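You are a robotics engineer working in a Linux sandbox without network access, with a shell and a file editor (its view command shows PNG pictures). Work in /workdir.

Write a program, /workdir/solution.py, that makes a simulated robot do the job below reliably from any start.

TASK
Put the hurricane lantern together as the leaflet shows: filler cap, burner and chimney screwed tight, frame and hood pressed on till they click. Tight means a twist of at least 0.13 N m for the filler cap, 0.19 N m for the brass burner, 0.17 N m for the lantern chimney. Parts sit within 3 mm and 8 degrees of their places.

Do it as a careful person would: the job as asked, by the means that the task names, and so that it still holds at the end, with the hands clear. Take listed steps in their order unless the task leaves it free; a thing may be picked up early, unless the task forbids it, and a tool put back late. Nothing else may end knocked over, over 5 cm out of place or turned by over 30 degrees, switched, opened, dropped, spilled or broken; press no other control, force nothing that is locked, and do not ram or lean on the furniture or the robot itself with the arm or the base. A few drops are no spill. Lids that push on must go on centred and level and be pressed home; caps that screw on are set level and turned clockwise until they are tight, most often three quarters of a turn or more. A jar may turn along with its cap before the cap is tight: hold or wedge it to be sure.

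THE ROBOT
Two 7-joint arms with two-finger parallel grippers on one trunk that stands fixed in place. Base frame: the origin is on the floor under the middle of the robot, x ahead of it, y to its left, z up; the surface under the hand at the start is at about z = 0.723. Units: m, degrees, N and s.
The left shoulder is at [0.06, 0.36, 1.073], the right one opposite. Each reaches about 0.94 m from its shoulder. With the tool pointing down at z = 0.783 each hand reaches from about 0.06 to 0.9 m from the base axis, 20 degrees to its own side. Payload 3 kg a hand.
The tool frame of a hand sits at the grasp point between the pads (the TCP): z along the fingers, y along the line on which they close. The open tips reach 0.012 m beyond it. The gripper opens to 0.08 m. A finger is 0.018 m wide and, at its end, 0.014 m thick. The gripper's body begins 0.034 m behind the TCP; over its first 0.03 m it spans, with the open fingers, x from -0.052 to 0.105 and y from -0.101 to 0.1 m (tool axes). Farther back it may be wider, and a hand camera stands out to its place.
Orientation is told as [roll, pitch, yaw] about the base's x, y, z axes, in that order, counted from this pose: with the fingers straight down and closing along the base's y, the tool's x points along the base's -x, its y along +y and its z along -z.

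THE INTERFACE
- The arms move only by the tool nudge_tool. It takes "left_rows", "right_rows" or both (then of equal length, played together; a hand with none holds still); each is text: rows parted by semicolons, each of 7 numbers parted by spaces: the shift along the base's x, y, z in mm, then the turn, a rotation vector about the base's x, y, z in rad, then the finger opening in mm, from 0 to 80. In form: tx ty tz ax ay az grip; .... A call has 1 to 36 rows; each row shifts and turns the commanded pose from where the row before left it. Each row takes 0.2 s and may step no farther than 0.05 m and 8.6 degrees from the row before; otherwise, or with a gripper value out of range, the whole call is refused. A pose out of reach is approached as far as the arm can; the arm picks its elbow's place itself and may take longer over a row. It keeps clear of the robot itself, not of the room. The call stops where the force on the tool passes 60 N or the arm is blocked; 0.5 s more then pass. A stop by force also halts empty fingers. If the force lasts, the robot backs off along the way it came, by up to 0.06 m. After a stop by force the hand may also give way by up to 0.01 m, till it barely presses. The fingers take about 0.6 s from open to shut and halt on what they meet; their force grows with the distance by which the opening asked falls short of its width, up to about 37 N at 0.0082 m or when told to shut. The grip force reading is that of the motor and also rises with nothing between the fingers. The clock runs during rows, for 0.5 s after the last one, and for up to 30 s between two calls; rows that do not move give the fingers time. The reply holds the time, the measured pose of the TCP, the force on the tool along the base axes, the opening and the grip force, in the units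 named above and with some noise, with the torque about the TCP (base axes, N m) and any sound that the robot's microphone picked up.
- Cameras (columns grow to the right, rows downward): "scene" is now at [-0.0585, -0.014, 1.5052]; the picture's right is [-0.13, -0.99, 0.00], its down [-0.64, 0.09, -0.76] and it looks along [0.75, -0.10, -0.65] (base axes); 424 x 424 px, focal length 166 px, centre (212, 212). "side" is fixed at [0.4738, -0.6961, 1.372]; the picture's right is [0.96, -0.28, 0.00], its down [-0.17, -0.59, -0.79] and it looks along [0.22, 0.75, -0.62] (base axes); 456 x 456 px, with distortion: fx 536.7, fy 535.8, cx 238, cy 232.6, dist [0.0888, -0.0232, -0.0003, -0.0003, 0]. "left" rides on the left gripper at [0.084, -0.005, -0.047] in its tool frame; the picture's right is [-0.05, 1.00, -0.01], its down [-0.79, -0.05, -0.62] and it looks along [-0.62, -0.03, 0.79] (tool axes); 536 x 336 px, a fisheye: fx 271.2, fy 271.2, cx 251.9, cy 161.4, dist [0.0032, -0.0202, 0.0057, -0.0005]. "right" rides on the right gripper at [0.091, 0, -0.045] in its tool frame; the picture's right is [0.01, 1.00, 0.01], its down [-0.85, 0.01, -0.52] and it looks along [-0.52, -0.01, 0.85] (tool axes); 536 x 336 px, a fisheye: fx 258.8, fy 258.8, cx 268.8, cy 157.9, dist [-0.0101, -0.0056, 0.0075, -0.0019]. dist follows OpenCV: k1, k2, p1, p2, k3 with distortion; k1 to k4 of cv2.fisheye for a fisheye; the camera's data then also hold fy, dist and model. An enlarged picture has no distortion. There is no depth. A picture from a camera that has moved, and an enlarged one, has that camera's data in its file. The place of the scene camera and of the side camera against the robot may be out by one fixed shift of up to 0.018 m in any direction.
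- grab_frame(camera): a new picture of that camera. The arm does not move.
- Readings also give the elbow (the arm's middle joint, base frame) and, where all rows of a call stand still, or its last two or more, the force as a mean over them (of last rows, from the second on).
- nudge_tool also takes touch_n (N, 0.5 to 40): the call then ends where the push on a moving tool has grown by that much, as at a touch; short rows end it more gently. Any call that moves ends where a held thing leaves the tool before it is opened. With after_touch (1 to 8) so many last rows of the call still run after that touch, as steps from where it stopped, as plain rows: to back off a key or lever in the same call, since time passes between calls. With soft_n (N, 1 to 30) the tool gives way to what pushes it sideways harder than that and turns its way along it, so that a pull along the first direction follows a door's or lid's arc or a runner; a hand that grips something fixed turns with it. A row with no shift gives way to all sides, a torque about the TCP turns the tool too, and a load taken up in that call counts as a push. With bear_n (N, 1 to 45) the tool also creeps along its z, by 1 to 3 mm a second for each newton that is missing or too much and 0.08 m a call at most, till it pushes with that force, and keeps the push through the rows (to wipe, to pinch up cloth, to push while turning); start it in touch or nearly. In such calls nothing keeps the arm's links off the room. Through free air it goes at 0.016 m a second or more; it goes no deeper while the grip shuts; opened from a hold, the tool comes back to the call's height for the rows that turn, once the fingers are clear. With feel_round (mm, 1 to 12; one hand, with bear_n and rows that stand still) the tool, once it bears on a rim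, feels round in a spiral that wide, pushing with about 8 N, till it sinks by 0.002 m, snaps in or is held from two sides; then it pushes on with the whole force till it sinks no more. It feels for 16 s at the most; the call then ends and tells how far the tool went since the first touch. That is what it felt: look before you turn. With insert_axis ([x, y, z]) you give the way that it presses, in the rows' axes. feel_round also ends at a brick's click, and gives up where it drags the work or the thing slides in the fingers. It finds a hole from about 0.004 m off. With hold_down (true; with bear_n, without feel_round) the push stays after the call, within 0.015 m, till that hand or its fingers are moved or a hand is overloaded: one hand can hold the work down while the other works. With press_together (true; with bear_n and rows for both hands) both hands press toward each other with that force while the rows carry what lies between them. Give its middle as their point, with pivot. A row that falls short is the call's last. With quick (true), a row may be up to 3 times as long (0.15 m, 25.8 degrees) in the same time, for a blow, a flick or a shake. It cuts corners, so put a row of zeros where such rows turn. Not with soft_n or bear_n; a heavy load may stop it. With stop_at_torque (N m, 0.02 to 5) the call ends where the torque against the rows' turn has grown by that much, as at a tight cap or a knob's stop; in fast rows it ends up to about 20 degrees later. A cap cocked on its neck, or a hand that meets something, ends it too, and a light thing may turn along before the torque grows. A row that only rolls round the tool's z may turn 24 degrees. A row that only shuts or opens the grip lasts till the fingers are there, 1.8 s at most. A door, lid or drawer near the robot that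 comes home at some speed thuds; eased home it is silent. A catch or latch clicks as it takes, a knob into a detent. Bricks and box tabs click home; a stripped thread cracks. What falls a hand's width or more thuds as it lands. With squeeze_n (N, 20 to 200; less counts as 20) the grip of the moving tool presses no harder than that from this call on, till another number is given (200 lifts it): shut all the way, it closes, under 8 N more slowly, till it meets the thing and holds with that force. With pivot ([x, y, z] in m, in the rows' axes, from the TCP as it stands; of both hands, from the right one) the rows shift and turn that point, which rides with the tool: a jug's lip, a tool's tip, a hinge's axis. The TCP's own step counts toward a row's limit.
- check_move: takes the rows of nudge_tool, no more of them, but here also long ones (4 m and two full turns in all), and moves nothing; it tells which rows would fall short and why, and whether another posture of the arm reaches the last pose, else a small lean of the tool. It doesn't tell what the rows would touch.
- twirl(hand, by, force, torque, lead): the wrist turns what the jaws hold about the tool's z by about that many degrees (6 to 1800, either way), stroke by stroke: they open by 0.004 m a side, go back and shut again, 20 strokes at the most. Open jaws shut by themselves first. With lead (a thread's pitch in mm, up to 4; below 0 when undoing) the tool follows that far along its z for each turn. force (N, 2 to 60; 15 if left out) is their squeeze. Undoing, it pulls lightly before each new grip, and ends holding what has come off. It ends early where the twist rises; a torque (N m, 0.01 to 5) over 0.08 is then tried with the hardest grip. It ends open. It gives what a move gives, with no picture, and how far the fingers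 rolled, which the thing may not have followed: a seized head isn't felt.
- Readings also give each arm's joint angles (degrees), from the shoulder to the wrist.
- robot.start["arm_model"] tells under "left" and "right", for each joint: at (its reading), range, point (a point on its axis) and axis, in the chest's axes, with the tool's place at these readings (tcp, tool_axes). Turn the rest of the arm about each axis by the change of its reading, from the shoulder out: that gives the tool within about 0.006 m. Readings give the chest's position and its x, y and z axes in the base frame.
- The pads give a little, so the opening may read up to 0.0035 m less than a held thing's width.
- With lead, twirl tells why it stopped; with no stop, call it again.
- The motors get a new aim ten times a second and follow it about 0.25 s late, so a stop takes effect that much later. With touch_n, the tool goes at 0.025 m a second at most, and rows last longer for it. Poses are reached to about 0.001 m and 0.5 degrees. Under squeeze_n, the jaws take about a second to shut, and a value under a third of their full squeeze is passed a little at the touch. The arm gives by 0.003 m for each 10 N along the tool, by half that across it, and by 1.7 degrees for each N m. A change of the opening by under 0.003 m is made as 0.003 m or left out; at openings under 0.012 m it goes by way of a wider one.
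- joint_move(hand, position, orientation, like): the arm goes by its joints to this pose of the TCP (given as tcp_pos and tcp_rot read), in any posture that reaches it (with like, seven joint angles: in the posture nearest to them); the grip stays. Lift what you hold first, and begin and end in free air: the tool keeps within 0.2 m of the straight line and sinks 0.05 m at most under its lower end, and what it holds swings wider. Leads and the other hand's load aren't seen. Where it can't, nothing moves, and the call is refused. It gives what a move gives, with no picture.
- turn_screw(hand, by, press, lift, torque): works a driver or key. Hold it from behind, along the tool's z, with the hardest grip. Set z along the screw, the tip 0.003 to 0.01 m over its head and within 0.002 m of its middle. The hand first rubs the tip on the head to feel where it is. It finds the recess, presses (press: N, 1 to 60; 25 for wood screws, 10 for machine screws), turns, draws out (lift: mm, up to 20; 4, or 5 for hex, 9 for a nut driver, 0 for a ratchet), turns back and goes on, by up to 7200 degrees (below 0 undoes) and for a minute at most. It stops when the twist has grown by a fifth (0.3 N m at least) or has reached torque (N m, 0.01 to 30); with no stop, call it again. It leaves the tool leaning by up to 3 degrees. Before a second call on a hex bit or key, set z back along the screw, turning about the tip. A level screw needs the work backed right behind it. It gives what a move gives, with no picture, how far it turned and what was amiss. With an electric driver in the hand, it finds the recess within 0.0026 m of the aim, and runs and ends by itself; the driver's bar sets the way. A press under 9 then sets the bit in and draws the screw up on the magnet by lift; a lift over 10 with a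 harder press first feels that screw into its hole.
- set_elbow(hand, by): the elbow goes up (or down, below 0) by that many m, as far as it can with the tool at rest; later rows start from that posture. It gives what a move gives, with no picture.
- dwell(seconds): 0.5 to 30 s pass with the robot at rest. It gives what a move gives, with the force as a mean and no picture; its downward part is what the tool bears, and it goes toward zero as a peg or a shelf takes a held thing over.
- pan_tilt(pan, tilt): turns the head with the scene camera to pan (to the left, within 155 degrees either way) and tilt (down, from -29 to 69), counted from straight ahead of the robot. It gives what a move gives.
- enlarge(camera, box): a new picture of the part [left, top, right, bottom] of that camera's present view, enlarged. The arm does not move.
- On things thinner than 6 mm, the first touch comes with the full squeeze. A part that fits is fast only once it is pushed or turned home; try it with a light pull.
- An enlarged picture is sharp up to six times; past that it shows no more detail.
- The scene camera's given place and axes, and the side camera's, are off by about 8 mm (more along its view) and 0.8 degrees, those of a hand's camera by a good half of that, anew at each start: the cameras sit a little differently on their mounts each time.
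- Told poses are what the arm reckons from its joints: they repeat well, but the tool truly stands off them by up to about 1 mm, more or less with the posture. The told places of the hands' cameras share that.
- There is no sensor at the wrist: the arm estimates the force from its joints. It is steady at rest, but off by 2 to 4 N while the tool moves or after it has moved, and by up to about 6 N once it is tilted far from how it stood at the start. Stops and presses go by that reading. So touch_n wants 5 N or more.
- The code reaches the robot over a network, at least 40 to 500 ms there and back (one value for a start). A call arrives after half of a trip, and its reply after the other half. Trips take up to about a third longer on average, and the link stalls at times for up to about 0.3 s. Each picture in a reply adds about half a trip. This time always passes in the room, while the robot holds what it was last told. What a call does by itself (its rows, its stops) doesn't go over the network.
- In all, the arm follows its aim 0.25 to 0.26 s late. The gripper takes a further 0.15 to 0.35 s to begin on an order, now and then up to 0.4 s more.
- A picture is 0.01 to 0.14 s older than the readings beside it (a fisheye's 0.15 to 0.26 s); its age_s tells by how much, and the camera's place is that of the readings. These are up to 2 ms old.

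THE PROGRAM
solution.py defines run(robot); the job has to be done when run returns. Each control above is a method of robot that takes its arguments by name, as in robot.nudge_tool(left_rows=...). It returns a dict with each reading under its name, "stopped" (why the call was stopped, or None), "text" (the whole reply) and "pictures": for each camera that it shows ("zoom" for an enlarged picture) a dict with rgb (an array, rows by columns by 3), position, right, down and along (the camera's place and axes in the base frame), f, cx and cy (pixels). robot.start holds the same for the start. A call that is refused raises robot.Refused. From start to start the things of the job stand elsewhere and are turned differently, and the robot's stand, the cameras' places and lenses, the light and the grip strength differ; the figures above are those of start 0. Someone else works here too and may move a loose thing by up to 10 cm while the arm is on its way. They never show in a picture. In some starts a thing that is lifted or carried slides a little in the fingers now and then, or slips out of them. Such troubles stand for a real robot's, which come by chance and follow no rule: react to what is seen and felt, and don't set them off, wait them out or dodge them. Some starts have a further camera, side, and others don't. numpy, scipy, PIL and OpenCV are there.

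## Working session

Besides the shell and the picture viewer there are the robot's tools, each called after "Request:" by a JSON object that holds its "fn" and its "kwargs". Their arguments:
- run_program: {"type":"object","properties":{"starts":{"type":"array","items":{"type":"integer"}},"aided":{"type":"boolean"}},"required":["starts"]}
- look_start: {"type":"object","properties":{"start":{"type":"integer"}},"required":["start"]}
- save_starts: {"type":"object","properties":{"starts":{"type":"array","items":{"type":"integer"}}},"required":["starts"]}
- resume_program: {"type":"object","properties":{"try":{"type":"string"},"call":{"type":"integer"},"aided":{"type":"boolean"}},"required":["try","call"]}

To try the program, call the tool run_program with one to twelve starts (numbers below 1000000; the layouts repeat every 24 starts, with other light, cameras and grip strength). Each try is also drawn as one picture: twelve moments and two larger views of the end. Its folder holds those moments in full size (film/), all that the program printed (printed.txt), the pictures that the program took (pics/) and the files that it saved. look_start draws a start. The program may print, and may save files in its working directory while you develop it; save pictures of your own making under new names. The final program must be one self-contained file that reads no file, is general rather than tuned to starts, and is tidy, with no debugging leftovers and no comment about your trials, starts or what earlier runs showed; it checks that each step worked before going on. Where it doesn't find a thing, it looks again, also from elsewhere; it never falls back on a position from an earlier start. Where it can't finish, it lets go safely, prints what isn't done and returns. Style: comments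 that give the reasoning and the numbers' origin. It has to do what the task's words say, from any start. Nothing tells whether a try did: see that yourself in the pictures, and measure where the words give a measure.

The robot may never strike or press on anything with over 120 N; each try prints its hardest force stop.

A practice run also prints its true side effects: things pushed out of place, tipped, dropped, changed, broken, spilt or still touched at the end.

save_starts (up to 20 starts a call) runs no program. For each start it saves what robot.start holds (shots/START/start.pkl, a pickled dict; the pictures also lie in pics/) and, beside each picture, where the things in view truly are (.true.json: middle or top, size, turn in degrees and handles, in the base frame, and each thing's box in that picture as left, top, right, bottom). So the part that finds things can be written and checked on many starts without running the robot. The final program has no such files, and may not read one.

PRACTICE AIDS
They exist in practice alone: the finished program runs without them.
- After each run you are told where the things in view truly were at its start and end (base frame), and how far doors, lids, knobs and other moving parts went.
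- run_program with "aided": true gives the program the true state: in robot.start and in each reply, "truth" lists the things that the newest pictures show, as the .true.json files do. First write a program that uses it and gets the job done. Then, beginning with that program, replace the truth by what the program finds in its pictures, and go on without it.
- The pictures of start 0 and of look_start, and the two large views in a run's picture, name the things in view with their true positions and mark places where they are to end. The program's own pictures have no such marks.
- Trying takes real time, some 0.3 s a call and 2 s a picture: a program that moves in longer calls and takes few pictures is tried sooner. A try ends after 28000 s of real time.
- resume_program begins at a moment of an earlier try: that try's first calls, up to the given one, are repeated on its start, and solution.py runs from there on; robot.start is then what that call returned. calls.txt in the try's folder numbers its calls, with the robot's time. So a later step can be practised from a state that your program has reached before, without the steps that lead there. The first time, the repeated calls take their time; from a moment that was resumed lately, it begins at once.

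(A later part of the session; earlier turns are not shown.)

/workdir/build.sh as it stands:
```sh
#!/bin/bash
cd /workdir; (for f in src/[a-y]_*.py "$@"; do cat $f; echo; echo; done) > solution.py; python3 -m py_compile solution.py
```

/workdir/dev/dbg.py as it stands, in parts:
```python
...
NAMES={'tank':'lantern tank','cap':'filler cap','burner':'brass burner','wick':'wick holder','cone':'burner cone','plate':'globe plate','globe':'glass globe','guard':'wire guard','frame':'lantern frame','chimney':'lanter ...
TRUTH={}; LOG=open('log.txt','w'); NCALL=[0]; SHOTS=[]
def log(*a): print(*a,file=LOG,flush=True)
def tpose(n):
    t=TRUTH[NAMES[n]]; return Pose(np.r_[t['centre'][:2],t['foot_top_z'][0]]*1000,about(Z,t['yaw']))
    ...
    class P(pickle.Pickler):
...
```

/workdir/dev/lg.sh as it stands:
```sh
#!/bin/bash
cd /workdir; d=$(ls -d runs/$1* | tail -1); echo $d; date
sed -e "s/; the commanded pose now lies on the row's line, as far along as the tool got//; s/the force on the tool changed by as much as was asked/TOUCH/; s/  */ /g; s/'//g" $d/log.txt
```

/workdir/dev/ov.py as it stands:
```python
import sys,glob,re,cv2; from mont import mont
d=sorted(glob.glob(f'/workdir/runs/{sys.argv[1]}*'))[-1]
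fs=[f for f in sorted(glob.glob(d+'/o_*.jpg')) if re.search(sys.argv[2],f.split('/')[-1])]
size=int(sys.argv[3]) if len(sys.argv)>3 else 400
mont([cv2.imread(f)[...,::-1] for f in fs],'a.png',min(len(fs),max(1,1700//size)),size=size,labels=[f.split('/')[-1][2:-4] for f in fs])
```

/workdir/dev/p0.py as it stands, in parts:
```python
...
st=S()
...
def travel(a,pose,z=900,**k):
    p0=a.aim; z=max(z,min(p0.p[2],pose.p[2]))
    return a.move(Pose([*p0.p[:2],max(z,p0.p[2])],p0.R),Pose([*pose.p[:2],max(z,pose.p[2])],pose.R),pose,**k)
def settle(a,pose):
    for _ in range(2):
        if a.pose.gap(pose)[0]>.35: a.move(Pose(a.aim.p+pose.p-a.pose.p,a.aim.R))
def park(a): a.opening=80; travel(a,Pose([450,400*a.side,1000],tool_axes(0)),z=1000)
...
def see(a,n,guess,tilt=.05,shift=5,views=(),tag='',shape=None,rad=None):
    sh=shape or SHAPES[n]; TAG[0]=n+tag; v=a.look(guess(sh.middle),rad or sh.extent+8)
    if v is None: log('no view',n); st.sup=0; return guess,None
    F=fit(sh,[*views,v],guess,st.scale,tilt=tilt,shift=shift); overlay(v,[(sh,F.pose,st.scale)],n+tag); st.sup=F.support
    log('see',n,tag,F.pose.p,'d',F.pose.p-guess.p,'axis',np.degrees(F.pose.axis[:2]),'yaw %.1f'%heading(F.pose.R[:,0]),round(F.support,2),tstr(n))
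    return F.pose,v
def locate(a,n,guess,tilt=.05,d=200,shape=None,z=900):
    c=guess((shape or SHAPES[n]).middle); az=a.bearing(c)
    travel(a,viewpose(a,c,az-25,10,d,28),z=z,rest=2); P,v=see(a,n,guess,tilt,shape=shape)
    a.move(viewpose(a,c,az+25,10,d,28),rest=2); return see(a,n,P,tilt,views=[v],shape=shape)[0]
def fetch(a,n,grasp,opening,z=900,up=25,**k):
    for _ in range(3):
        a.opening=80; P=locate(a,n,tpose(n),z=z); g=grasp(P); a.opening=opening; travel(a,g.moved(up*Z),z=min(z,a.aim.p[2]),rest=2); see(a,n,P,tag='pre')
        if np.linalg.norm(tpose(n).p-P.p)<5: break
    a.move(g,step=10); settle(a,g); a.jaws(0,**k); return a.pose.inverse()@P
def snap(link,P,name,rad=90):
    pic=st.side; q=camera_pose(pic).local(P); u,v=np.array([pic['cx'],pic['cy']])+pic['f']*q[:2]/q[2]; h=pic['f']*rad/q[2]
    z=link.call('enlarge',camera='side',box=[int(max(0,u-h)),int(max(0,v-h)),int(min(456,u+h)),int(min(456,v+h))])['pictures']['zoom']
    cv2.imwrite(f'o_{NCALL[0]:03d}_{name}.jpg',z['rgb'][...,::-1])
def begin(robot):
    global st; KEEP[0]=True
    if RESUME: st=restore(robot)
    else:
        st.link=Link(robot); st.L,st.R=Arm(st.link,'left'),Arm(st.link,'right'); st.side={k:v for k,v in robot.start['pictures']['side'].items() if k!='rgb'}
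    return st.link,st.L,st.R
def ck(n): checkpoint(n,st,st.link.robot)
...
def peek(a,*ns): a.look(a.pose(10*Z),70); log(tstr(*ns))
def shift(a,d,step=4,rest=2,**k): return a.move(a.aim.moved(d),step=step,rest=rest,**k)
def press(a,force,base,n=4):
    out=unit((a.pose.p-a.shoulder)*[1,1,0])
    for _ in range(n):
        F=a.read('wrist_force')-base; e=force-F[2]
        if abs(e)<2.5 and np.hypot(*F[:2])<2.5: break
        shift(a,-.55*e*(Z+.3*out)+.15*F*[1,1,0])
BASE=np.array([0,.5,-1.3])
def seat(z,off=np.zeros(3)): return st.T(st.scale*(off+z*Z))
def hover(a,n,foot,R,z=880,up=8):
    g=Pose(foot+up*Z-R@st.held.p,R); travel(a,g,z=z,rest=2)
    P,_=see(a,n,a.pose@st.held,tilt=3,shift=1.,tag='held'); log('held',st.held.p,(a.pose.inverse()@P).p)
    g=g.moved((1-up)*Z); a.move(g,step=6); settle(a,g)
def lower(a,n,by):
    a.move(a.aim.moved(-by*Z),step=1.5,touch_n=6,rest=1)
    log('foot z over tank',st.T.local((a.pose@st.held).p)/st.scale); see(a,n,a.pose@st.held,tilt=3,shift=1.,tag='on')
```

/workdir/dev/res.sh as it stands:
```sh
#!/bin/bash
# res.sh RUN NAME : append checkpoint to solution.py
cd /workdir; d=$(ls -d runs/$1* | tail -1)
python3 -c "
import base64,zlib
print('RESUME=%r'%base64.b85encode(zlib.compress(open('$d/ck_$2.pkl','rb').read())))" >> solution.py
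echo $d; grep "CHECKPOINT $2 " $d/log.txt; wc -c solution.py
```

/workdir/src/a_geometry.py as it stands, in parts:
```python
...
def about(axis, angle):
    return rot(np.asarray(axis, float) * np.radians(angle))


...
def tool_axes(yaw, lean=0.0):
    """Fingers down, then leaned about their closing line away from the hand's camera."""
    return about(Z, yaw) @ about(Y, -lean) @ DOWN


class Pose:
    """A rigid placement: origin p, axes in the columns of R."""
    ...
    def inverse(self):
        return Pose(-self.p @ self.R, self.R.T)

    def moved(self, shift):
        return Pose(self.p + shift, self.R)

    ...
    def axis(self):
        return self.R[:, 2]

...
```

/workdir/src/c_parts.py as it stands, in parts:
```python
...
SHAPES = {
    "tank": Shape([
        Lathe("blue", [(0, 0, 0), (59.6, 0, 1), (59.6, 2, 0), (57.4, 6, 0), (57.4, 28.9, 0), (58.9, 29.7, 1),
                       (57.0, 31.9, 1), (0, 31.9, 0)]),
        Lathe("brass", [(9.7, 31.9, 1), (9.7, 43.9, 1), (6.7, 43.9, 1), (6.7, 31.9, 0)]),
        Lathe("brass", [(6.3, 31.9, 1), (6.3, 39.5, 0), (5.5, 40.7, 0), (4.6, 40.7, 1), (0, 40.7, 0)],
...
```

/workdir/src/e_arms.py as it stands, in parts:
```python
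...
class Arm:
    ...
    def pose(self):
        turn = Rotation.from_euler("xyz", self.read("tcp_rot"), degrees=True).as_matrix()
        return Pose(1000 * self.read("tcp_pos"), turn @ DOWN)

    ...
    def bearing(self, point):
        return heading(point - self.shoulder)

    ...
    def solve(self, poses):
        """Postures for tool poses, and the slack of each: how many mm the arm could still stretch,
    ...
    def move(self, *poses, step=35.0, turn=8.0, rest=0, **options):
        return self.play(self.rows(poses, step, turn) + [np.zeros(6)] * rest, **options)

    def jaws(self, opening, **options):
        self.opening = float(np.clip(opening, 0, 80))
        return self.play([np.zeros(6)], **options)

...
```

```bash
cd /workdir
sed -i 's/extra=\[l for l in r\[.text.\].split(.\\n.) if not re.match(r.(t:|/&stops so far|/' dev/dbg.py; grep -n 'extra=' dev/dbg.py
cat > dev/p5.py <<'E'
def run(robot):
    link,L,R=begin(robot); s=st.scale; T=st.T
    L.opening=80; P=locate(L,'plate',tpose('plate')); Rg=tool_axes(-20)
    g=Pose(P.p+Rg[:,1]*31.4*s+(12+5.5)*Z,Rg); L.opening=28; travel(L,g.moved(12*Z),z=800,rest=2); see(L,'plate',P,tag='pre')
    L.move(g.moved(-6*Z),step=1.5,touch_n=6); log('tip over plate foot',L.pose.p[2]-12-P.p[2]); see(L,'plate',P,tag='touch'); shift(L,.4*Z); L.jaws(0); st.held=L.pose.inverse()@P
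    see(L,'plate',P,tilt=3,tag='shut'); shift(L,20*Z,step=5); see(L,'plate',L.pose@st.held,tilt=3,tag='up')
    hover(L,'plate',seat(82),Rg); ck('p_over'); lower(L,'plate',30); shift(L,1*Z); L.jaws(28); L.move(rest=2); snap(link,seat(50),'plate'); shift(L,30*Z,step=10)
    locate(L,'plate',tpose('plate'),tilt=3); see(L,'cone',tpose('cone')); park(L); ck('plate')
    st.held=fetch(R,'globe',lambda P:Pose(P(77.5*Z),tool_axes(R.bearing(P.p),10)),66,squeeze_n=20)
    C=tpose('plate').p; R.move(R.aim.moved(60*Z)); 
    hover(R,'globe',C+26*Z,tool_axes(32,10),z=930); lower(R,'globe',30); R.jaws(66,squeeze_n=200); shift(R,30*Z,step=10)
    locate(R,'globe',tpose('globe'),tilt=3,z=950); see(R,'plate',tpose('plate')); snap(link,seat(70),'globe'); ck('globe')
    def gg(P):
        Rg=tool_axes(R.bearing(P.p),25); return Pose(P(47.6*s*Z)+37.8*s*Rg[:,1]-7*Rg[:,2],Rg)
    st.held=fetch(R,'guard',gg,20,z=950); see(R,'guard',R.pose@st.held,tilt=3,tag='shut')
    hover(R,'guard',C+78*Z,tool_axes(32,25),z=950); ck('g_over'); lower(R,'guard',70); snap(link,seat(70),'guard'); shift(R,1.5*Z); R.jaws(12); shift(R,30*Z,step=10)
    R.opening=80; locate(R,'guard',tpose('guard'),tilt=3,z=950); see(R,'globe',tpose('globe'),tilt=3); snap(link,seat(70),'guard'); ck('guard')
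E
./build.sh dev/dbg.py dev/p0.py dev/p5.py; dev/res.sh 014 cone
```

```text
16:        extra=[l for l in r['text'].split('\n') if not re.match(r'(t:|stops so far|left_|right_|chest|head pan|left joints|right joints)',l)]
runs/014_start20
CHECKPOINT cone call 217
45129 solution.py
```

Request:
{"fn": "resume_program", "kwargs": {"try": "014_start20", "call": 217, "aided": true}}

```text
start 20: the program ran to its end; ended at 405 s after 85 calls; force stops 1, the hardest at 60 N; side effects: none; picture: runs/015_start20/film.png
truly, at the start (base frame, m): lantern tank middle [0.784, 0.091, 0.75], turned -172.0 degrees; wick holder middle [0.843, 0.235, 0.753], turned -144.0 degrees; burner cone middle [0.7, 0.179, 0.751], turned -173.0 degrees; globe plate middle [0.766, 0.33, 0.743], turned 48.0 degrees; glass globe middle [0.73, -0.104, 0.763], turned -10.0 degrees; wire guard middle [0.861, -0.177, 0.751], turned 148.0 degrees; filler cap middle [0.682, 0.287, 0.734], turned -130.0 degrees; brass burner middle [0.592, 0.222, 0.742], turned 95.0 degrees; lantern frame middle [0.672, -0.208, 0.745], turned -180.0 degrees; lantern chimney middle [0.648, 0.0, 0.743], turned -35.0 degrees; lantern hood middle [0.55, 0.032, 0.735], turned 105.0 degrees
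truly, at the end (base frame, m): lantern tank middle [0.721, 0.06, 0.75], turned 128.0 degrees; wick holder middle [0.721, 0.059, 0.78], turned -156.0 degrees; burner cone middle [0.721, 0.06, 0.784], turned 143.0 degrees; globe plate middle [0.721, 0.06, 0.788], turned 44.0 degrees; glass globe middle [0.721, 0.06, 0.823], turned 0.0 degrees; wire guard middle [0.721, 0.06, 0.811], turned 168.0 degrees; filler cap middle [0.753, 0.085, 0.767], turned -44.0 degrees; brass burner middle [0.721, 0.06, 0.775], turned 146.0 degrees; lantern frame middle [0.672, -0.208, 0.745], turned -180.0 degrees; lantern chimney middle [0.648, 0.0, 0.743], turned -34.0 degrees; lantern hood middle [0.55, 0.032, 0.735], turned 105.0 degrees; grey felt board middle [0.744, 0.06, 0.743], turned -84.0 degrees; lantern leaflet middle [1.011, 0.106, 0.853], turned -82.0 degrees; teal pile middle [0.721, 0.528, 0.77], turned -84.0 degrees; folded baby t-shirt middle [0.728, 0.527, 0.75], turned -84.0 degrees; folded baby t-shirt middle [0.723, 0.528, 0.73], turned -85.0 degrees
```

```bash
cd /workdir; dev/lg.sh | grep -v 'w79\|w80' | sed 's/ g6[0-9.]*//; s/tilt 0 z .727, 77..//; s/yaw [-0-9.]* //g; s/nudge t[0-9.]*//; s/M\[[^]]*\]//' | cut -c1-200; python3 dev/ov.py 015 'touch|shut|up|on|[0-9]_(plate|globe|guard).jpg' 330
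```

```text
runs/015_start20
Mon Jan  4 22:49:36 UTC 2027
see plate [765.18 330.18 737.37] d [-0.82 0.18 -0.63] axis [0.01 0.01] 0.77 plate [766, 330, 743] tilt 0 z [738, 747]
see plate [765.38 330.2 737.46] d [0.21 0.02 0.09] axis [0.03 0.01] 0.73 plate [766, 330, 743] tilt 0 z [738, 747]
 #222  l [775.2 359.7 766.2] [ 0.2 -0.1 -20.5] F[ 0.3 -0.4 -1.3]  w28.1 g0.0 
see plate pre [765.27 330.71 737.36] d [-0.11 0.51 -0.1 ] axis [0.02 0.02] 0.66 plate [766, 330, 743] tilt 0 z [738, 747]
 #224  {touch_n: 6} l [775.1 359.8 755.8] [ 0.1 -0.1 -20.5] F[-0.6 -0.5 0.2]  w28.1 g0.0 ["stopped in row 10 (left hand): TOUCH"]
tip over plate foot 6.340451970371419
see plate touch [765.41 330.53 737.51] d [0.03 0.33 0.05] axis [0.02 0.02] 0.65 plate [766, 330, 743] tilt 0 z [738, 747]
 #226  l [775.1 359.8 755.8] [ 0.2 -0.1 -20.5] F[-0.8 -0.5 0.3]  w28.1 g0.0 
 #227  l [775.1 359.9 755.8] [ 0.2 -0.1 -20.5] F[-0.4 -0.6 0. ]  w18.5 
see plate shut [762.85 330.57 737.57] d [-2.53 0.37 0.11] axis [-0.2 0.32] 0.64 plate [763, 330, 743] tilt 0 z [738, 747]
 #229  l [775.5 359.8 776. ] [ 0.2 -0.1 -20.5] F[ 1. 0.8 -0.8]  w18.5 
see plate up [763.33 330.77 757.6 ] d [-2.45 0.66 -0.06] axis [-0.15 0.31] 0.65 plate [764, 330, 763] tilt 0 z [758, 767]
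 #231  l [730.6 90.6 834.4] [ 0. 0.1 -19.7] F[ 0.8 0.2 -2.3]  w18.5 
see plate held [718.63 61.05 816.19] d [-2.58 0.32 0.02] axis [0.01 0.5 ] 0.6 plate [719, 60, 821] tilt 0 z [817, 826]
held [ -1.26 -31.28 18.23] [ 1.27 -31.85 18.22]
 #233  l [730.4 90.4 827.9] [ 0. 0.1 -19.7] F[ 0. 0.1 -1.7]  w18.5 
 #234  l [730.5 90.4 826.4] [ 0. 0.1 -19.7] F[ 0.4 0.4 -1.3]  w18.5 
 #235  l [730.2 90.4 828.2] [ 0. 0.1 -19.7] F[ 0.6 0.3 -1.6]  w18.5 
CHECKPOINT p_over call 235
 #236  {touch_n: 6} l [730.6 90.4 819.5] [ 0. 0.1 -19.7] F[ 0.2 0.3 -0.7]  w18.5 ["stopped in row 9 (left hand): TOUCH"]
foot z over tank [-0.29 -0.25 75. ]
see plate on [718.55 60.83 801.17] d [-2.66 0.3 -0.09] axis [0.06 0.52] 0.61 plate [719, 60, 806] tilt 0 z [802, 811]
 #238  l [730.6 90.3 820.5] [ 0. 0.1 -19.7] F[ 0.1 0.7 -1.3]  w18.5 
 #239  l [730.6 90.3 820.5] [ 0. 0.1 -19.7] F[ 0.2 0.7 -1. ]  w28.7 g0.1 
 #240  l [730.6 90.3 820.5] [ 0. 0.1 -19.7] F[ 0.2 0.7 -1.1]  w28.7 g0.0 
 #242  l [730.6 90.4 850.6] [ 0. 0.1 -19.7] F[-1.3 0.7 -1.3]  w28.7 g0.0 
 #243  l [704.2 82.1 913.2] [ 0.2 -10. -49.5] F[ 0.2 -0.4 -0.3]  w28.7 g0.1 
see plate [721.84 60.61 782.76] d [-0.16 0.61 -1.24] axis [0.09 0.22] 0.65 plate [722, 60, 788] tilt 0 z [784, 793]
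 #245  l [693.2 60.1 912.5] [ 0.1 -10.1 0.3] F[ 0.7 -0.7 -0.8]  w28.7 g0.0 
see plate [721.71 60.77 782.98] d [-0.13 0.16 0.22] axis [0.19 0.09] 0.66 plate [722, 60, 788] tilt 0 z [784, 793]
see cone [720.45 60.54 759.28] d [-0.55 0.54 0.28] axis [0. 0.] 0.62 cone [721, 60, 784] tilt 0 z [759, 808]
CHECKPOINT plate call 248
see globe [ 729.65 -103.89 726.11] d [-0.35 0.11 -0.89] axis [-0. 0.] 0.53 globe [730, -104, 763] tilt 0 z [727, 799]
see globe [ 729.85 -103.86 726.12] d [0.2 0.02 0.01] axis [-0.01 0.01] 0.51 globe [730, -104, 763] tilt 0 z [727, 799]
 #253  r [ 728.7 -101.2 829.6] [ 0.2 -10. 20.7] F[-1.1 -1.1 -1.2]  w65.7 g0.1 
see globe pre [ 729.54 -104.03 725.96] d [-0.31 -0.17 -0.16] axis [-0.01 0. ] 0.53 globe [730, -104, 763] tilt 0 z [727, 799]
 #255  r [ 729. -101.5 804.3] [ 0.2 -10. 20.7] F[-1.5 0.1 -0.3]  w65.7 g0.1 
 #256  r [ 730. -104.4 803.5] [ 0.2 -10. 20.7] F[-2.6 0.7 0.7]  w65.7 g0.1 
 #257  r [ 729.6 -103.9 803.6] [ 0.2 -10. 20.7] F[-2. 0.2 0.4]  w65.7 g0.2 
 #258  {squeeze_n: 20} r [ 729.6 -103. 803.7] [ 0.2 -10. 20.7] F[-1. -0.5 -0.2]  w49.5 g18.4 
 #259  r [ 729.4 -103.7 863.6] [ 0.3 -10. 20.7] F[-0.7 -1.4 -1.2]  w49.5 g17.5 
 #260  r [719.9 63.2 896.3] [ 0.4 -10.1 31.6] F[-1. -1.2 -0.1]  w49.5 g18.3 
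see globe held [719.66 63.1 818.91] d [-0.62 0.4 0.19] axis [-0.01 -0.22] 0.43 globe [720, 63, 856] tilt 0 z [820, 892]
held [13.55 -1.16 76.38] [13.82 -0.5 76.14]
 #262  r [719.7 62.7 889.6] [ 0.4 -10.1 31.5] F[-1.2 -1.2 -0.4]  w49.5 g17.7 
 #263  r [721.7 60.8 888.4] [ 0.4 -10.1 31.5] F[-1. -1.2 0.8]  w49.5 g17.8 
 #264  r [721.7 60.9 888.7] [ 0.4 -10.1 31.5] F[-1. -1.3 0.8]  w49.5 g17.8 
 #265  {touch_n: 6} r [721.9 62. 869.2] [ 0.2 -10.3 31.6] F[-2.2 -0.8 1.9]  w49.5 g17.7 ["stopped in row 18 (right hand): TOUCH"]
foot z over tank [-0.48 -1.93 65.33]
see globe on [721.79 61.64 791.62] d [-0.86 0.23 -0. ] axis [0.04 0.12] 0.44 globe [722, 62, 829] tilt 0 z [792, 865]
 #267  {squeeze_n: 200} r [721.9 61.9 869.2] [ 0.2 -10.3 31.6] F[-2.1 -0.9 1.3]  w66.3 g0.0 
 #268  r [721.9 61.9 899.4] [ 0.2 -10.3 31.6] F[-2.5 0.2 0. ]  w66.3 g0.0 
 #269  r [691.6 53.7 948.5] [-0.1 -9.7 7.6] F[-1.5 -0.9 -0.4]  w66.3 g0.1 
see globe [722.5 59.56 785.05] d [ 2.5 0.56 -1.95] axis [-1.39 -0.08] 0.44 globe [720, 59, 823] tilt 0 z [787, 859]
 #271  r [705.1 33.6 947.8] [ 0. -9.6 57.5] F[-1.5 -0.5 -0.7]  w66.3 g0.0 
see globe [720.14 59.6 786.21] d [-2.36 0.05 1.16] axis [-0.26 -0.15] 0.42 globe [720, 59, 823] tilt 0 z [787, 859]
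see plate [720.63 60.03 783.23] d [-0.37 0.03 -0.77] axis [0. 0.] 0.5 plate [721, 60, 788] tilt 0 z [784, 793]
CHECKPOINT globe call 274
see guard [ 860.59 -177.21 723.75] d [-0.41 -0.21 -2.25] axis [ 0.02 -0.01] 0.58 guard [861, -177, 751] tilt 0 z [726, 775]
see guard [ 860.43 -176.75 724.25] d [-0.16 0.46 0.5 ] axis [0.05 0. ] 0.56 guard [861, -177, 751] tilt 0 z [726, 775]
 #279  r [ 848.6 -141.4 803.3] [ 0. -24.6 13. ] F[ 1. -0.6 -0.5]  w19.8 g0.0 
see guard pre [ 860.21 -177.03 724.43] d [-0.23 -0.28 0.18] axis [ 0.06 -0. ] 0.59 guard [861, -177, 751] tilt 0 z [726, 775]
 #281  r [ 848.9 -141.7 778.7] [ 0. -24.6 13. ] F[-1.5 -1.1 -0.7]  w19.8 g0.0 
 #282  r [ 849.2 -140.3 777.5] [ -0.1 -24.5 13. ] F[-2.4 -1.3 -0.3]  w19.8 g0.0 
 #283  r [ 849.2 -140.3 777.5] [ 0. -24.5 13. ] F[-2.5 -1.5 -0.2]  w19.8 g0.1 
 #284  r [ 849.3 -140.3 777.8] [ -0.1 -24.6 13. ] F[-2.5 -1.2 0.4]  w3.3 
see guard shut [ 862.2 -176.45 724.4 ] d [1.77 0.3 0.16] axis [-0.28 0.02] 0.59 guard [860, -176, 751] tilt 0 z [726, 776]
 #286  r [698.6 89.2 923.5] [ -0.1 -24.7 32.3] F[-1.7 0.1 -0.8]  w3.3 
see guard held [721.56 61.2 869.4 ] d [ 0.32 2.67 -0.55] axis [ 0.57 -1.61] 0.59 guard [721, 60, 896] tilt 2 z [869, 922]
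held [ 19.88 -37.93 49.86] [ 18.57 -35.84 51.07]
 #288  r [698.8 89.2 917. ] [ -0.1 -24.7 32.3] F[-1.9 -0.8 -0.8]  w3.3 
 #289  r [699.6 90.7 916.1] [ -0.1 -24.7 32.3] F[-1.7 -1.2 0.1]  w3.3 
 #290  r [698.7 91.1 917. ] [ -0.1 -24.7 32.3] F[-1.5 -0.4 0.3]  w3.3 
CHECKPOINT g_over call 290
 #291  {touch_n: 6} r [699.6 90.7 872.9] [ -0.2 -24.7 32.4] F[ 0.2 -0.7 1.1]  w3.3 ["stopped in row 34 (right hand): TOUCH"]
foot z over tank [-1.38 -0.78 93.21]
see guard on [721.81 62.83 817.69] d [-0.5 2.85 -1.72] axis [ 1.39 -2.76] 0.47 guard [721, 62, 844] tilt 3 z [817, 872]
 #294  r [698.5 90.5 873.9] [ -0.1 -24.7 32.3] F[-0.7 -0.6 -0.7]  w3.3 
 #295  r [698.5 90.5 874. ] [ -0.1 -24.7 32.3] F[-0.7 -0.5 -0.6]  w12.2 g0.1 
 #296  r [698.9 91. 904.1] [ -0.1 -24.7 32.3] F[-0.9 -0.4 -0.3]  w12.2 g0.1 
see guard [722.5 60.23 782.81] d [ 1.5 0.23 -3.19] axis [-0.63 -0.08] 0.55 guard [721, 60, 811] tilt 0 z [786, 835]
see guard [721.37 60.5 784.11] d [-1.13 0.27 1.3 ] axis [-0.38 0.4 ] 0.48 guard [721, 60, 811] tilt 0 z [786, 835]
see globe [721.33 61.87 785.55] d [ 0.33 1.87 -1.45] axis [-0.52 -0.82] 0.36 globe [721, 60, 823] tilt 0 z [787, 859]
CHECKPOINT guard call 302
```

View /workdir/view/a.png

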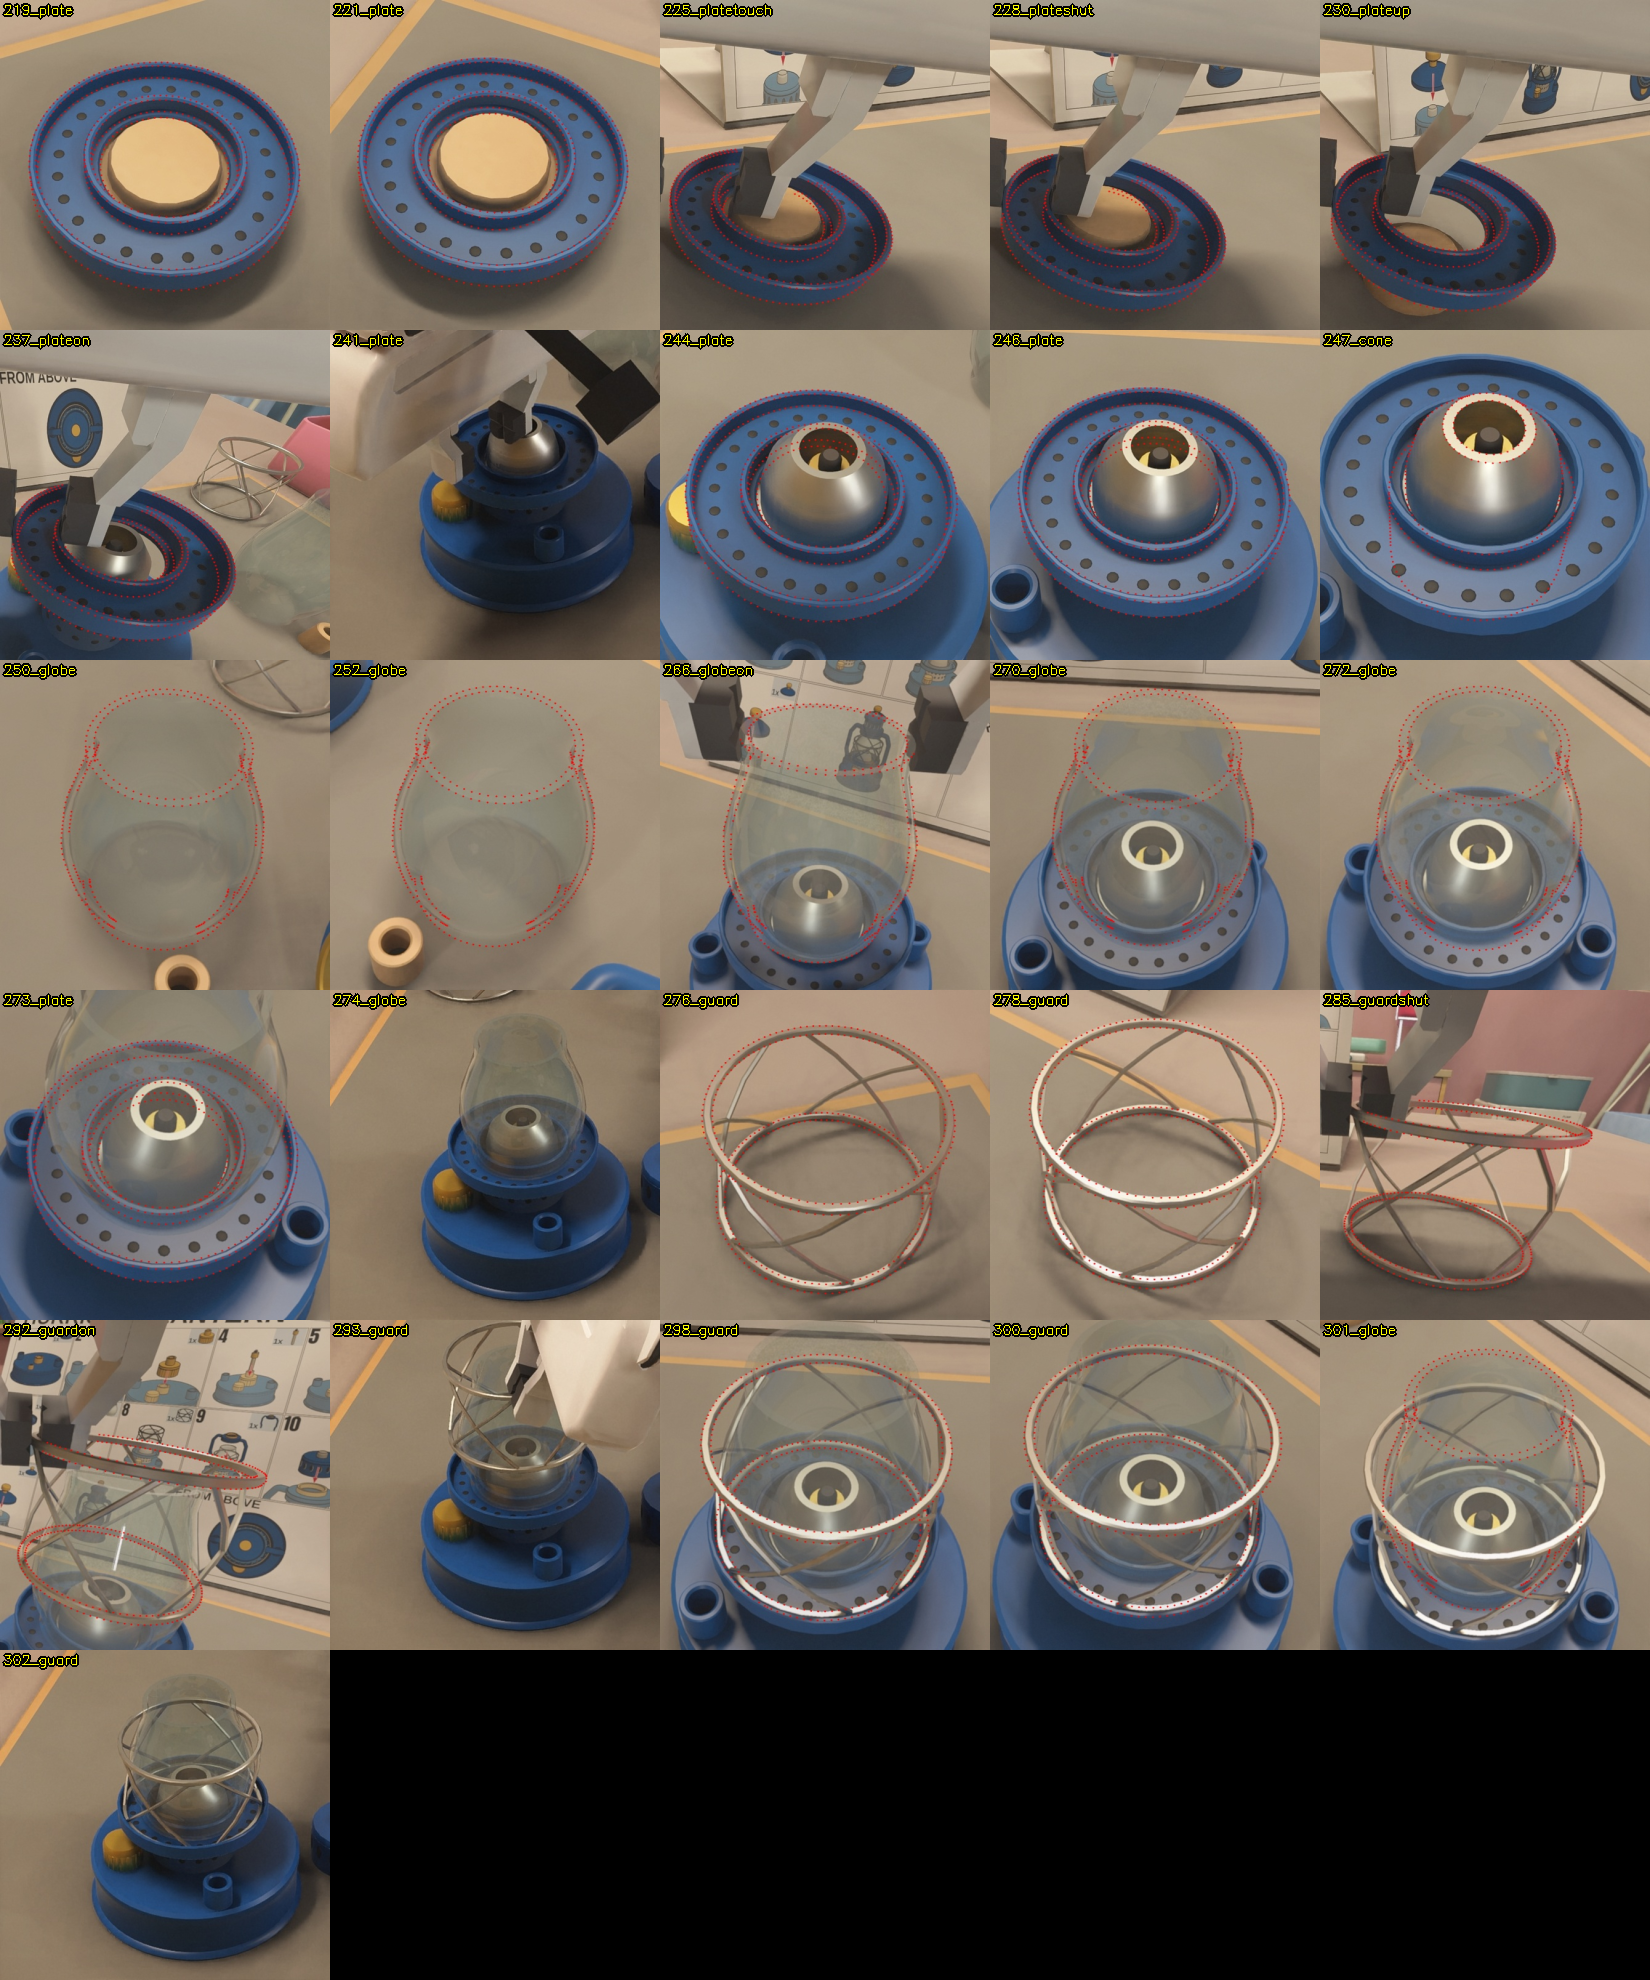

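```bash
cd /workdir
cat > dev/p6.py <<'E'
def run(robot):
    link,L,R=begin(robot); s=st.scale; T=st.T; sh=SHAPES['frame']
    t=TRUTH[NAMES['frame']]; c=np.array(t['centre'])*1000; best=None
    for sg in (1,-1):
        Rf=about(Z,t['yaw'])@about(X,sg*t['tilt']); P=locate(R,'frame',Pose(c-Rf@sh.middle,Rf),tilt=5,z=950)
        if best is None or st.sup>best[0]: best=st.sup,P
        if st.sup>.5: break
    P=best[1]; phi=50
    def G(az):
        Rg=tool_axes(az,phi); return Pose((108.8*s+1+2*np.sin(np.radians(phi)))*Z-Rg@[7,0,12],Rg)
    g=min((P@G(az) for az in (90,-90)),key=lambda g:g.axis[2]); log(g.p,g.axis,R.solve([g]))
    R.opening=48; travel(R,g.moved(-25*g.axis),rest=2); see(R,'frame',P,tilt=3,tag='pre'); R.move(g,step=8); settle(R,g); R.jaws(0); st.held=R.pose.inverse()@P
    see(R,'frame',P,tilt=3,tag='shut'); shift(R,30*Z,step=8); see(R,'frame',R.pose@st.held,tilt=3,tag='up'); shift(R,110*Z,step=25)
    W=min((Pose(seat(75),about(Z,k)@T.R) for k in (0,180)),key=lambda W:-(W@st.held.inverse()).axis[0])
    H=W@st.held.inverse(); log(R.solve([H])); R.move(Pose(R.aim.p,H.R),rest=2); snap(link,R.pose.p-50*Z,'upright',130)
    P,_=see(R,'frame',R.pose@st.held,tilt=3,shift=2,tag='upright'); st.held=R.pose.inverse()@P; H=W@st.held.inverse()
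    travel(R,H,z=1010,rest=2); snap(link,seat(100),'over',130); ck('f_over')
    P,_=see(R,'frame',R.pose@st.held,tilt=3,shift=2,tag='held'); st.held=R.pose.inverse()@P; H=W.moved(-27*Z)@st.held.inverse()
    R.move(H,step=8); settle(R,H); lower(R,'frame',20); snap(link,seat(80),'on'); R.jaws(48); R.move(R.aim.moved(25*Z-25*R.aim.axis)); ck('f_on')
    R.opening=80; F=locate(R,'frame',Pose(tpose('frame').p,W.R),tilt=3,z=980)
    R.opening=20; g=Pose(F(116.3*s*Z)+16*Z,tool_axes(38,0)); travel(R,g,z=950); settle(R,g); R.move(R.aim.moved(-12*Z),step=1.5,touch_n=6)
    for f in (10,20,30,40,50): press(R,f,BASE,1); peek(R,'frame')
    press(R,0,BASE,1); shift(R,20*Z); R.opening=80; F=locate(R,'frame',Pose(tpose('frame').p,W.R),tilt=3,z=980); snap(link,seat(80),'pressed'); ck('frame')
E
./build.sh dev/dbg.py dev/p0.py dev/p6.py; dev/res.sh 015 guard
```

```text
runs/015_start20
CHECKPOINT guard call 302
45560 solution.py
```

Request:
{"fn": "resume_program", "kwargs": {"try": "015_start20", "call": 302, "aided": true}}

```text
start 20: the program ran to its end; ended at 467 s after 51 calls; force stops 0; side effects: none; picture: runs/016_start20/film.png
truly, at the start (base frame, m): lantern tank middle [0.784, 0.091, 0.75], turned -172.0 degrees; wick holder middle [0.843, 0.235, 0.753], turned -144.0 degrees; burner cone middle [0.7, 0.179, 0.751], turned -173.0 degrees; globe plate middle [0.766, 0.33, 0.743], turned 48.0 degrees; glass globe middle [0.73, -0.104, 0.763], turned -10.0 degrees; wire guard middle [0.861, -0.177, 0.751], turned 148.0 degrees; filler cap middle [0.682, 0.287, 0.734], turned -130.0 degrees; brass burner middle [0.592, 0.222, 0.742], turned 95.0 degrees; lantern frame middle [0.672, -0.208, 0.745], turned -180.0 degrees; lantern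 chimney middle [0.648, 0.0, 0.743], turned -35.0 degrees; lantern hood middle [0.55, 0.032, 0.735], turned 105.0 degrees
truly, at the end (base frame, m): lantern tank middle [0.72, 0.059, 0.75], turned 128.0 degrees; wick holder middle [0.72, 0.059, 0.78], turned -156.0 degrees; burner cone middle [0.721, 0.059, 0.784], turned 143.0 degrees; globe plate middle [0.72, 0.059, 0.788], turned 44.0 degrees; glass globe middle [0.72, 0.059, 0.823], turned 0.0 degrees; wire guard middle [0.72, 0.06, 0.811], turned 168.0 degrees; filler cap middle [0.752, 0.084, 0.767], turned -44.0 degrees; lantern frame middle [0.72, 0.059, 0.817], turned 128.0 degrees; lantern chimney middle [0.648, -0.001, 0.743], turned -34.0 degrees; lantern hood middle [0.55, 0.032, 0.735], turned 105.0 degrees; grey felt board middle [0.744, 0.06, 0.743], turned -84.0 degrees; lantern leaflet middle [1.011, 0.106, 0.853], turned -82.0 degrees; teal pile middle [0.721, 0.528, 0.77], turned -84.0 degrees; folded baby t-shirt middle [0.728, 0.527, 0.75], turned -84.0 degrees; folded baby t-shirt middle [0.723, 0.528, 0.73], turned -85.0 degrees
```

```bash
cd /workdir; dev/lg.sh | grep -v 'w79\|w80' | sed 's/ g6[0-9.]*//; s/tilt 0 z .727, 77..//; s/nudge t[0-9.]*//; s/M\[[^]]*\]//' | cut -c1-200; python3 dev/ov.py 016 'shut|upright|on|pressed' 330
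```

```text
runs/016_start20
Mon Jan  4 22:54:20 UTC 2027
see frame [ 673.11 -263.32 726.35] d [ 1.11 0.29 -1.65] axis [-1.4 54.72] yaw -179.7 0.69 frame [672, -208, 745] yaw -180.0 tilt 73 z [695, 795]
see frame [ 672.98 -263.31 726.46] d [-0.13 0.01 0.11] axis [-1.35 54.71] yaw -179.8 0.68 frame [672, -208, 745] yaw -180.0 tilt 73 z [695, 795]
[ 669.76 -146.25 767.63] [ 0.06 -0.39 -0.92] (array([[ 0.6 , 0.81, -0.21, 1.7 , -0.34, 0.79, -0.86]]), array([48.31]))
 #307  r [ 667.9 -136.4 790.3] [-4.4 22.5 88.3] F[-1.3 0.8 -0.5]  w47.9 g0.0 
see frame pre [ 672.83 -263.72 725.88] d [-0.15 -0.41 -0.58] axis [-1.32 54.63] yaw -179.9 0.79 frame [672, -208, 745] yaw -180.0 tilt 73 z [695, 795]
 #309  r [ 669.5 -145.7 767.2] [-4.4 22.5 88.3] F[-1.1 1.2 0. ]  w47.9 g0.1 
 #310  r [ 669.5 -146.6 767.5] [-4.4 22.5 88.3] F[-1.5 1.7 0.5]  w47.9 g0.1 
 #311  r [ 669.4 -146.6 767.5] [-4.4 22.5 88.3] F[-1.5 1.7 0.5]  w47.9 g0.1 
 #312  r [ 670.2 -146.1 767.4] [-4.5 22.5 88.3] F[-0.8 0.2 -0.7]  w36.6 
see frame shut [ 672.72 -263.77 726.08] d [-0.26 -0.46 -0.38] axis [-1.23 54.6 ] yaw -180.0 0.73 frame [672, -208, 745] yaw -180.0 tilt 73 z [695, 795]
 #314  r [ 669.6 -146.3 797.8] [-4.4 22.5 88.3] F[-1. 0.1 -1.5]  w36.6 
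see frame up [ 672.38 -264.04 756.2 ] d [ 0.14 -0.53 -0.65] axis [-1.23 54.62] yaw -179.9 0.77 frame [672, -209, 775] yaw -180.0 tilt 73 z [725, 825]
 #316  r [ 669.6 -146.2 907.7] [-4.4 22.5 88.3] F[-2. 0.7 -2.3]  w36.6 
(array([[ 0.39, 0.74, 0.22, 1.79, 0.07, -0.24, -0.24]]), array([15.14]))
 #317  r [ 669.9 -146. 907.8] [ 0.6 -50.1 36.7] F[-0.1 0.4 -2.4]  w36.6 
see frame upright [ 673.14 -142.59 782.96] d [ 0.51 -0.01 -0.73] axis [-0.01 -0.41] yaw 127.2 0.73 frame [673, -144, 842] yaw 128.0 tilt 0 z [783, 900]
 #320  r [717.3 58.4 925.8] [ 0.3 -49.7 37. ] F[ 0.3 -1. -1.3]  w36.6 
CHECKPOINT f_over call 321
see frame held [719.94 61.21 801.03] d [-0.16 0.26 0.09] axis [ 0.16 -0.07] yaw 127.5 0.73 frame [720, 61, 860] yaw 128.0 tilt 0 z [802, 918]
 #323  r [717.6 58.7 898.1] [ 0.3 -49.7 37.1] F[-0.8 -0.4 -1.4]  w36.6 
 #324  r [717.7 57.7 899.1] [ 0.3 -49.7 37.1] F[-1.2 0.1 -1.4]  w36.6 
 #325  {touch_n: 6} r [717.7 57.8 884.4] [ 0.2 -49.9 37.1] F[ 0.9 -0.8 -0.6]  w36.6 ["stopped in row 15 (right hand): TOUCH"]
foot z over tank [ 0.12 -0.05 33.24]
see frame on [720.66 60.72 759.6 ] d [-0.11 -0.04 -0.03] axis [0.25 0.03] yaw 127.4 0.64 frame [721, 60, 819] yaw 128.0 tilt 0 z [761, 877]
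 #328  r [717.7 57.8 884.3] [ 0.2 -49.9 37.2] F[ 1.1 -0.6 -0.9]  w47.5 g0.1 
 #329  r [702.6 46.4 925.3] [ 0.2 -50. 37.2] F[-0.6 0.9 -0.2]  w47.5 g0.1 
CHECKPOINT f_on call 329
see frame [720.62 60.08 759.12] d [-0.38 0.08 -1.88] axis [-0.26 0.03] yaw 127.5 0.64 frame [721, 60, 819] yaw 128.0 tilt 0 z [761, 877]
see frame [720.79 60.37 759.16] d [0.17 0.29 0.04] axis [-0.29 -0.14] yaw 127.4 0.63 frame [721, 60, 819] yaw 128.0 tilt 0 z [761, 877]
 #334  r [720.6 60.1 890.3] [-0.2 -0.2 38. ] F[-1.8 -0.3 -0.8]  w19.8 g0.0 
 #335  r [720.4 60.1 891. ] [-0.1 -0.2 38.1] F[-1.7 -0.2 -0.9]  w19.8 g0.0 
 #336  {touch_n: 6} r [720.5 60.2 888.3] [-0.1 -0.2 38.1] F[-1.4 -1.1 1.2]  w19.8 g0.0 ["stopped in row 4 (right hand): TOUCH"]
 #337  r [719.5 59.2 888.5] [-0.1 -0.4 38.1] F[-0.7 -0.6 5.1]  w19.8 g0.0 
frame [720, 59, 819] yaw 128.0 tilt 0 z [760, 877]
 #339  r [718.6 59.1 887.6] [-0.2 -0.7 38.1] F[-0.9 -0.9 15.3]  w19.8 g0.0 
frame [720, 59, 818] yaw 128.0 tilt 1 z [760, 877]
 #341  r [719. 59.4 886.9] [-0.1 -0.9 38.1] F[ 3.3 2.6 24. ]  w19.8 g0.1 [heard: snap]
frame [720, 60, 817] yaw 128.0 tilt 1 z [759, 876]
 #343  r [718.8 59.2 886.9] [-0.1 -1.2 38.1] F[ 2.5 2.4 35.5]  w19.8 g0.0 
frame [720, 59, 817] yaw 128.0 tilt 1 z [759, 876]
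 #345  r [718.6 59.1 886.8] [-0.2 -1.5 38.1] F[ 3.8 1.7 45. ]  w19.8 g0.1 
frame [720, 59, 817] yaw 128.0 tilt 1 z [759, 876]
 #347  r [719.6 59.5 887.3] [ 0. -0.2 38.1] F[-1.9 -0.9 10.9]  w19.8 g0.1 
 #348  r [719.4 58.3 898.9] [ 0. 0.1 38.1] F[-1.8 -0.3 -0.1]  w19.8 g0.1 
see frame [720.06 59.41 758.22] d [ 0.06 0.41 -0.78] axis [-0.31 0.09] yaw 127.6 0.64 frame [720, 59, 817] yaw 128.0 tilt 0 z [759, 876]
see frame [720.1 59.85 758.34] d [0.04 0.43 0.12] axis [-0.32 -0.14] yaw 127.5 0.62 frame [720, 59, 817] yaw 128.0 tilt 0 z [759, 876]
CHECKPOINT frame call 353
```

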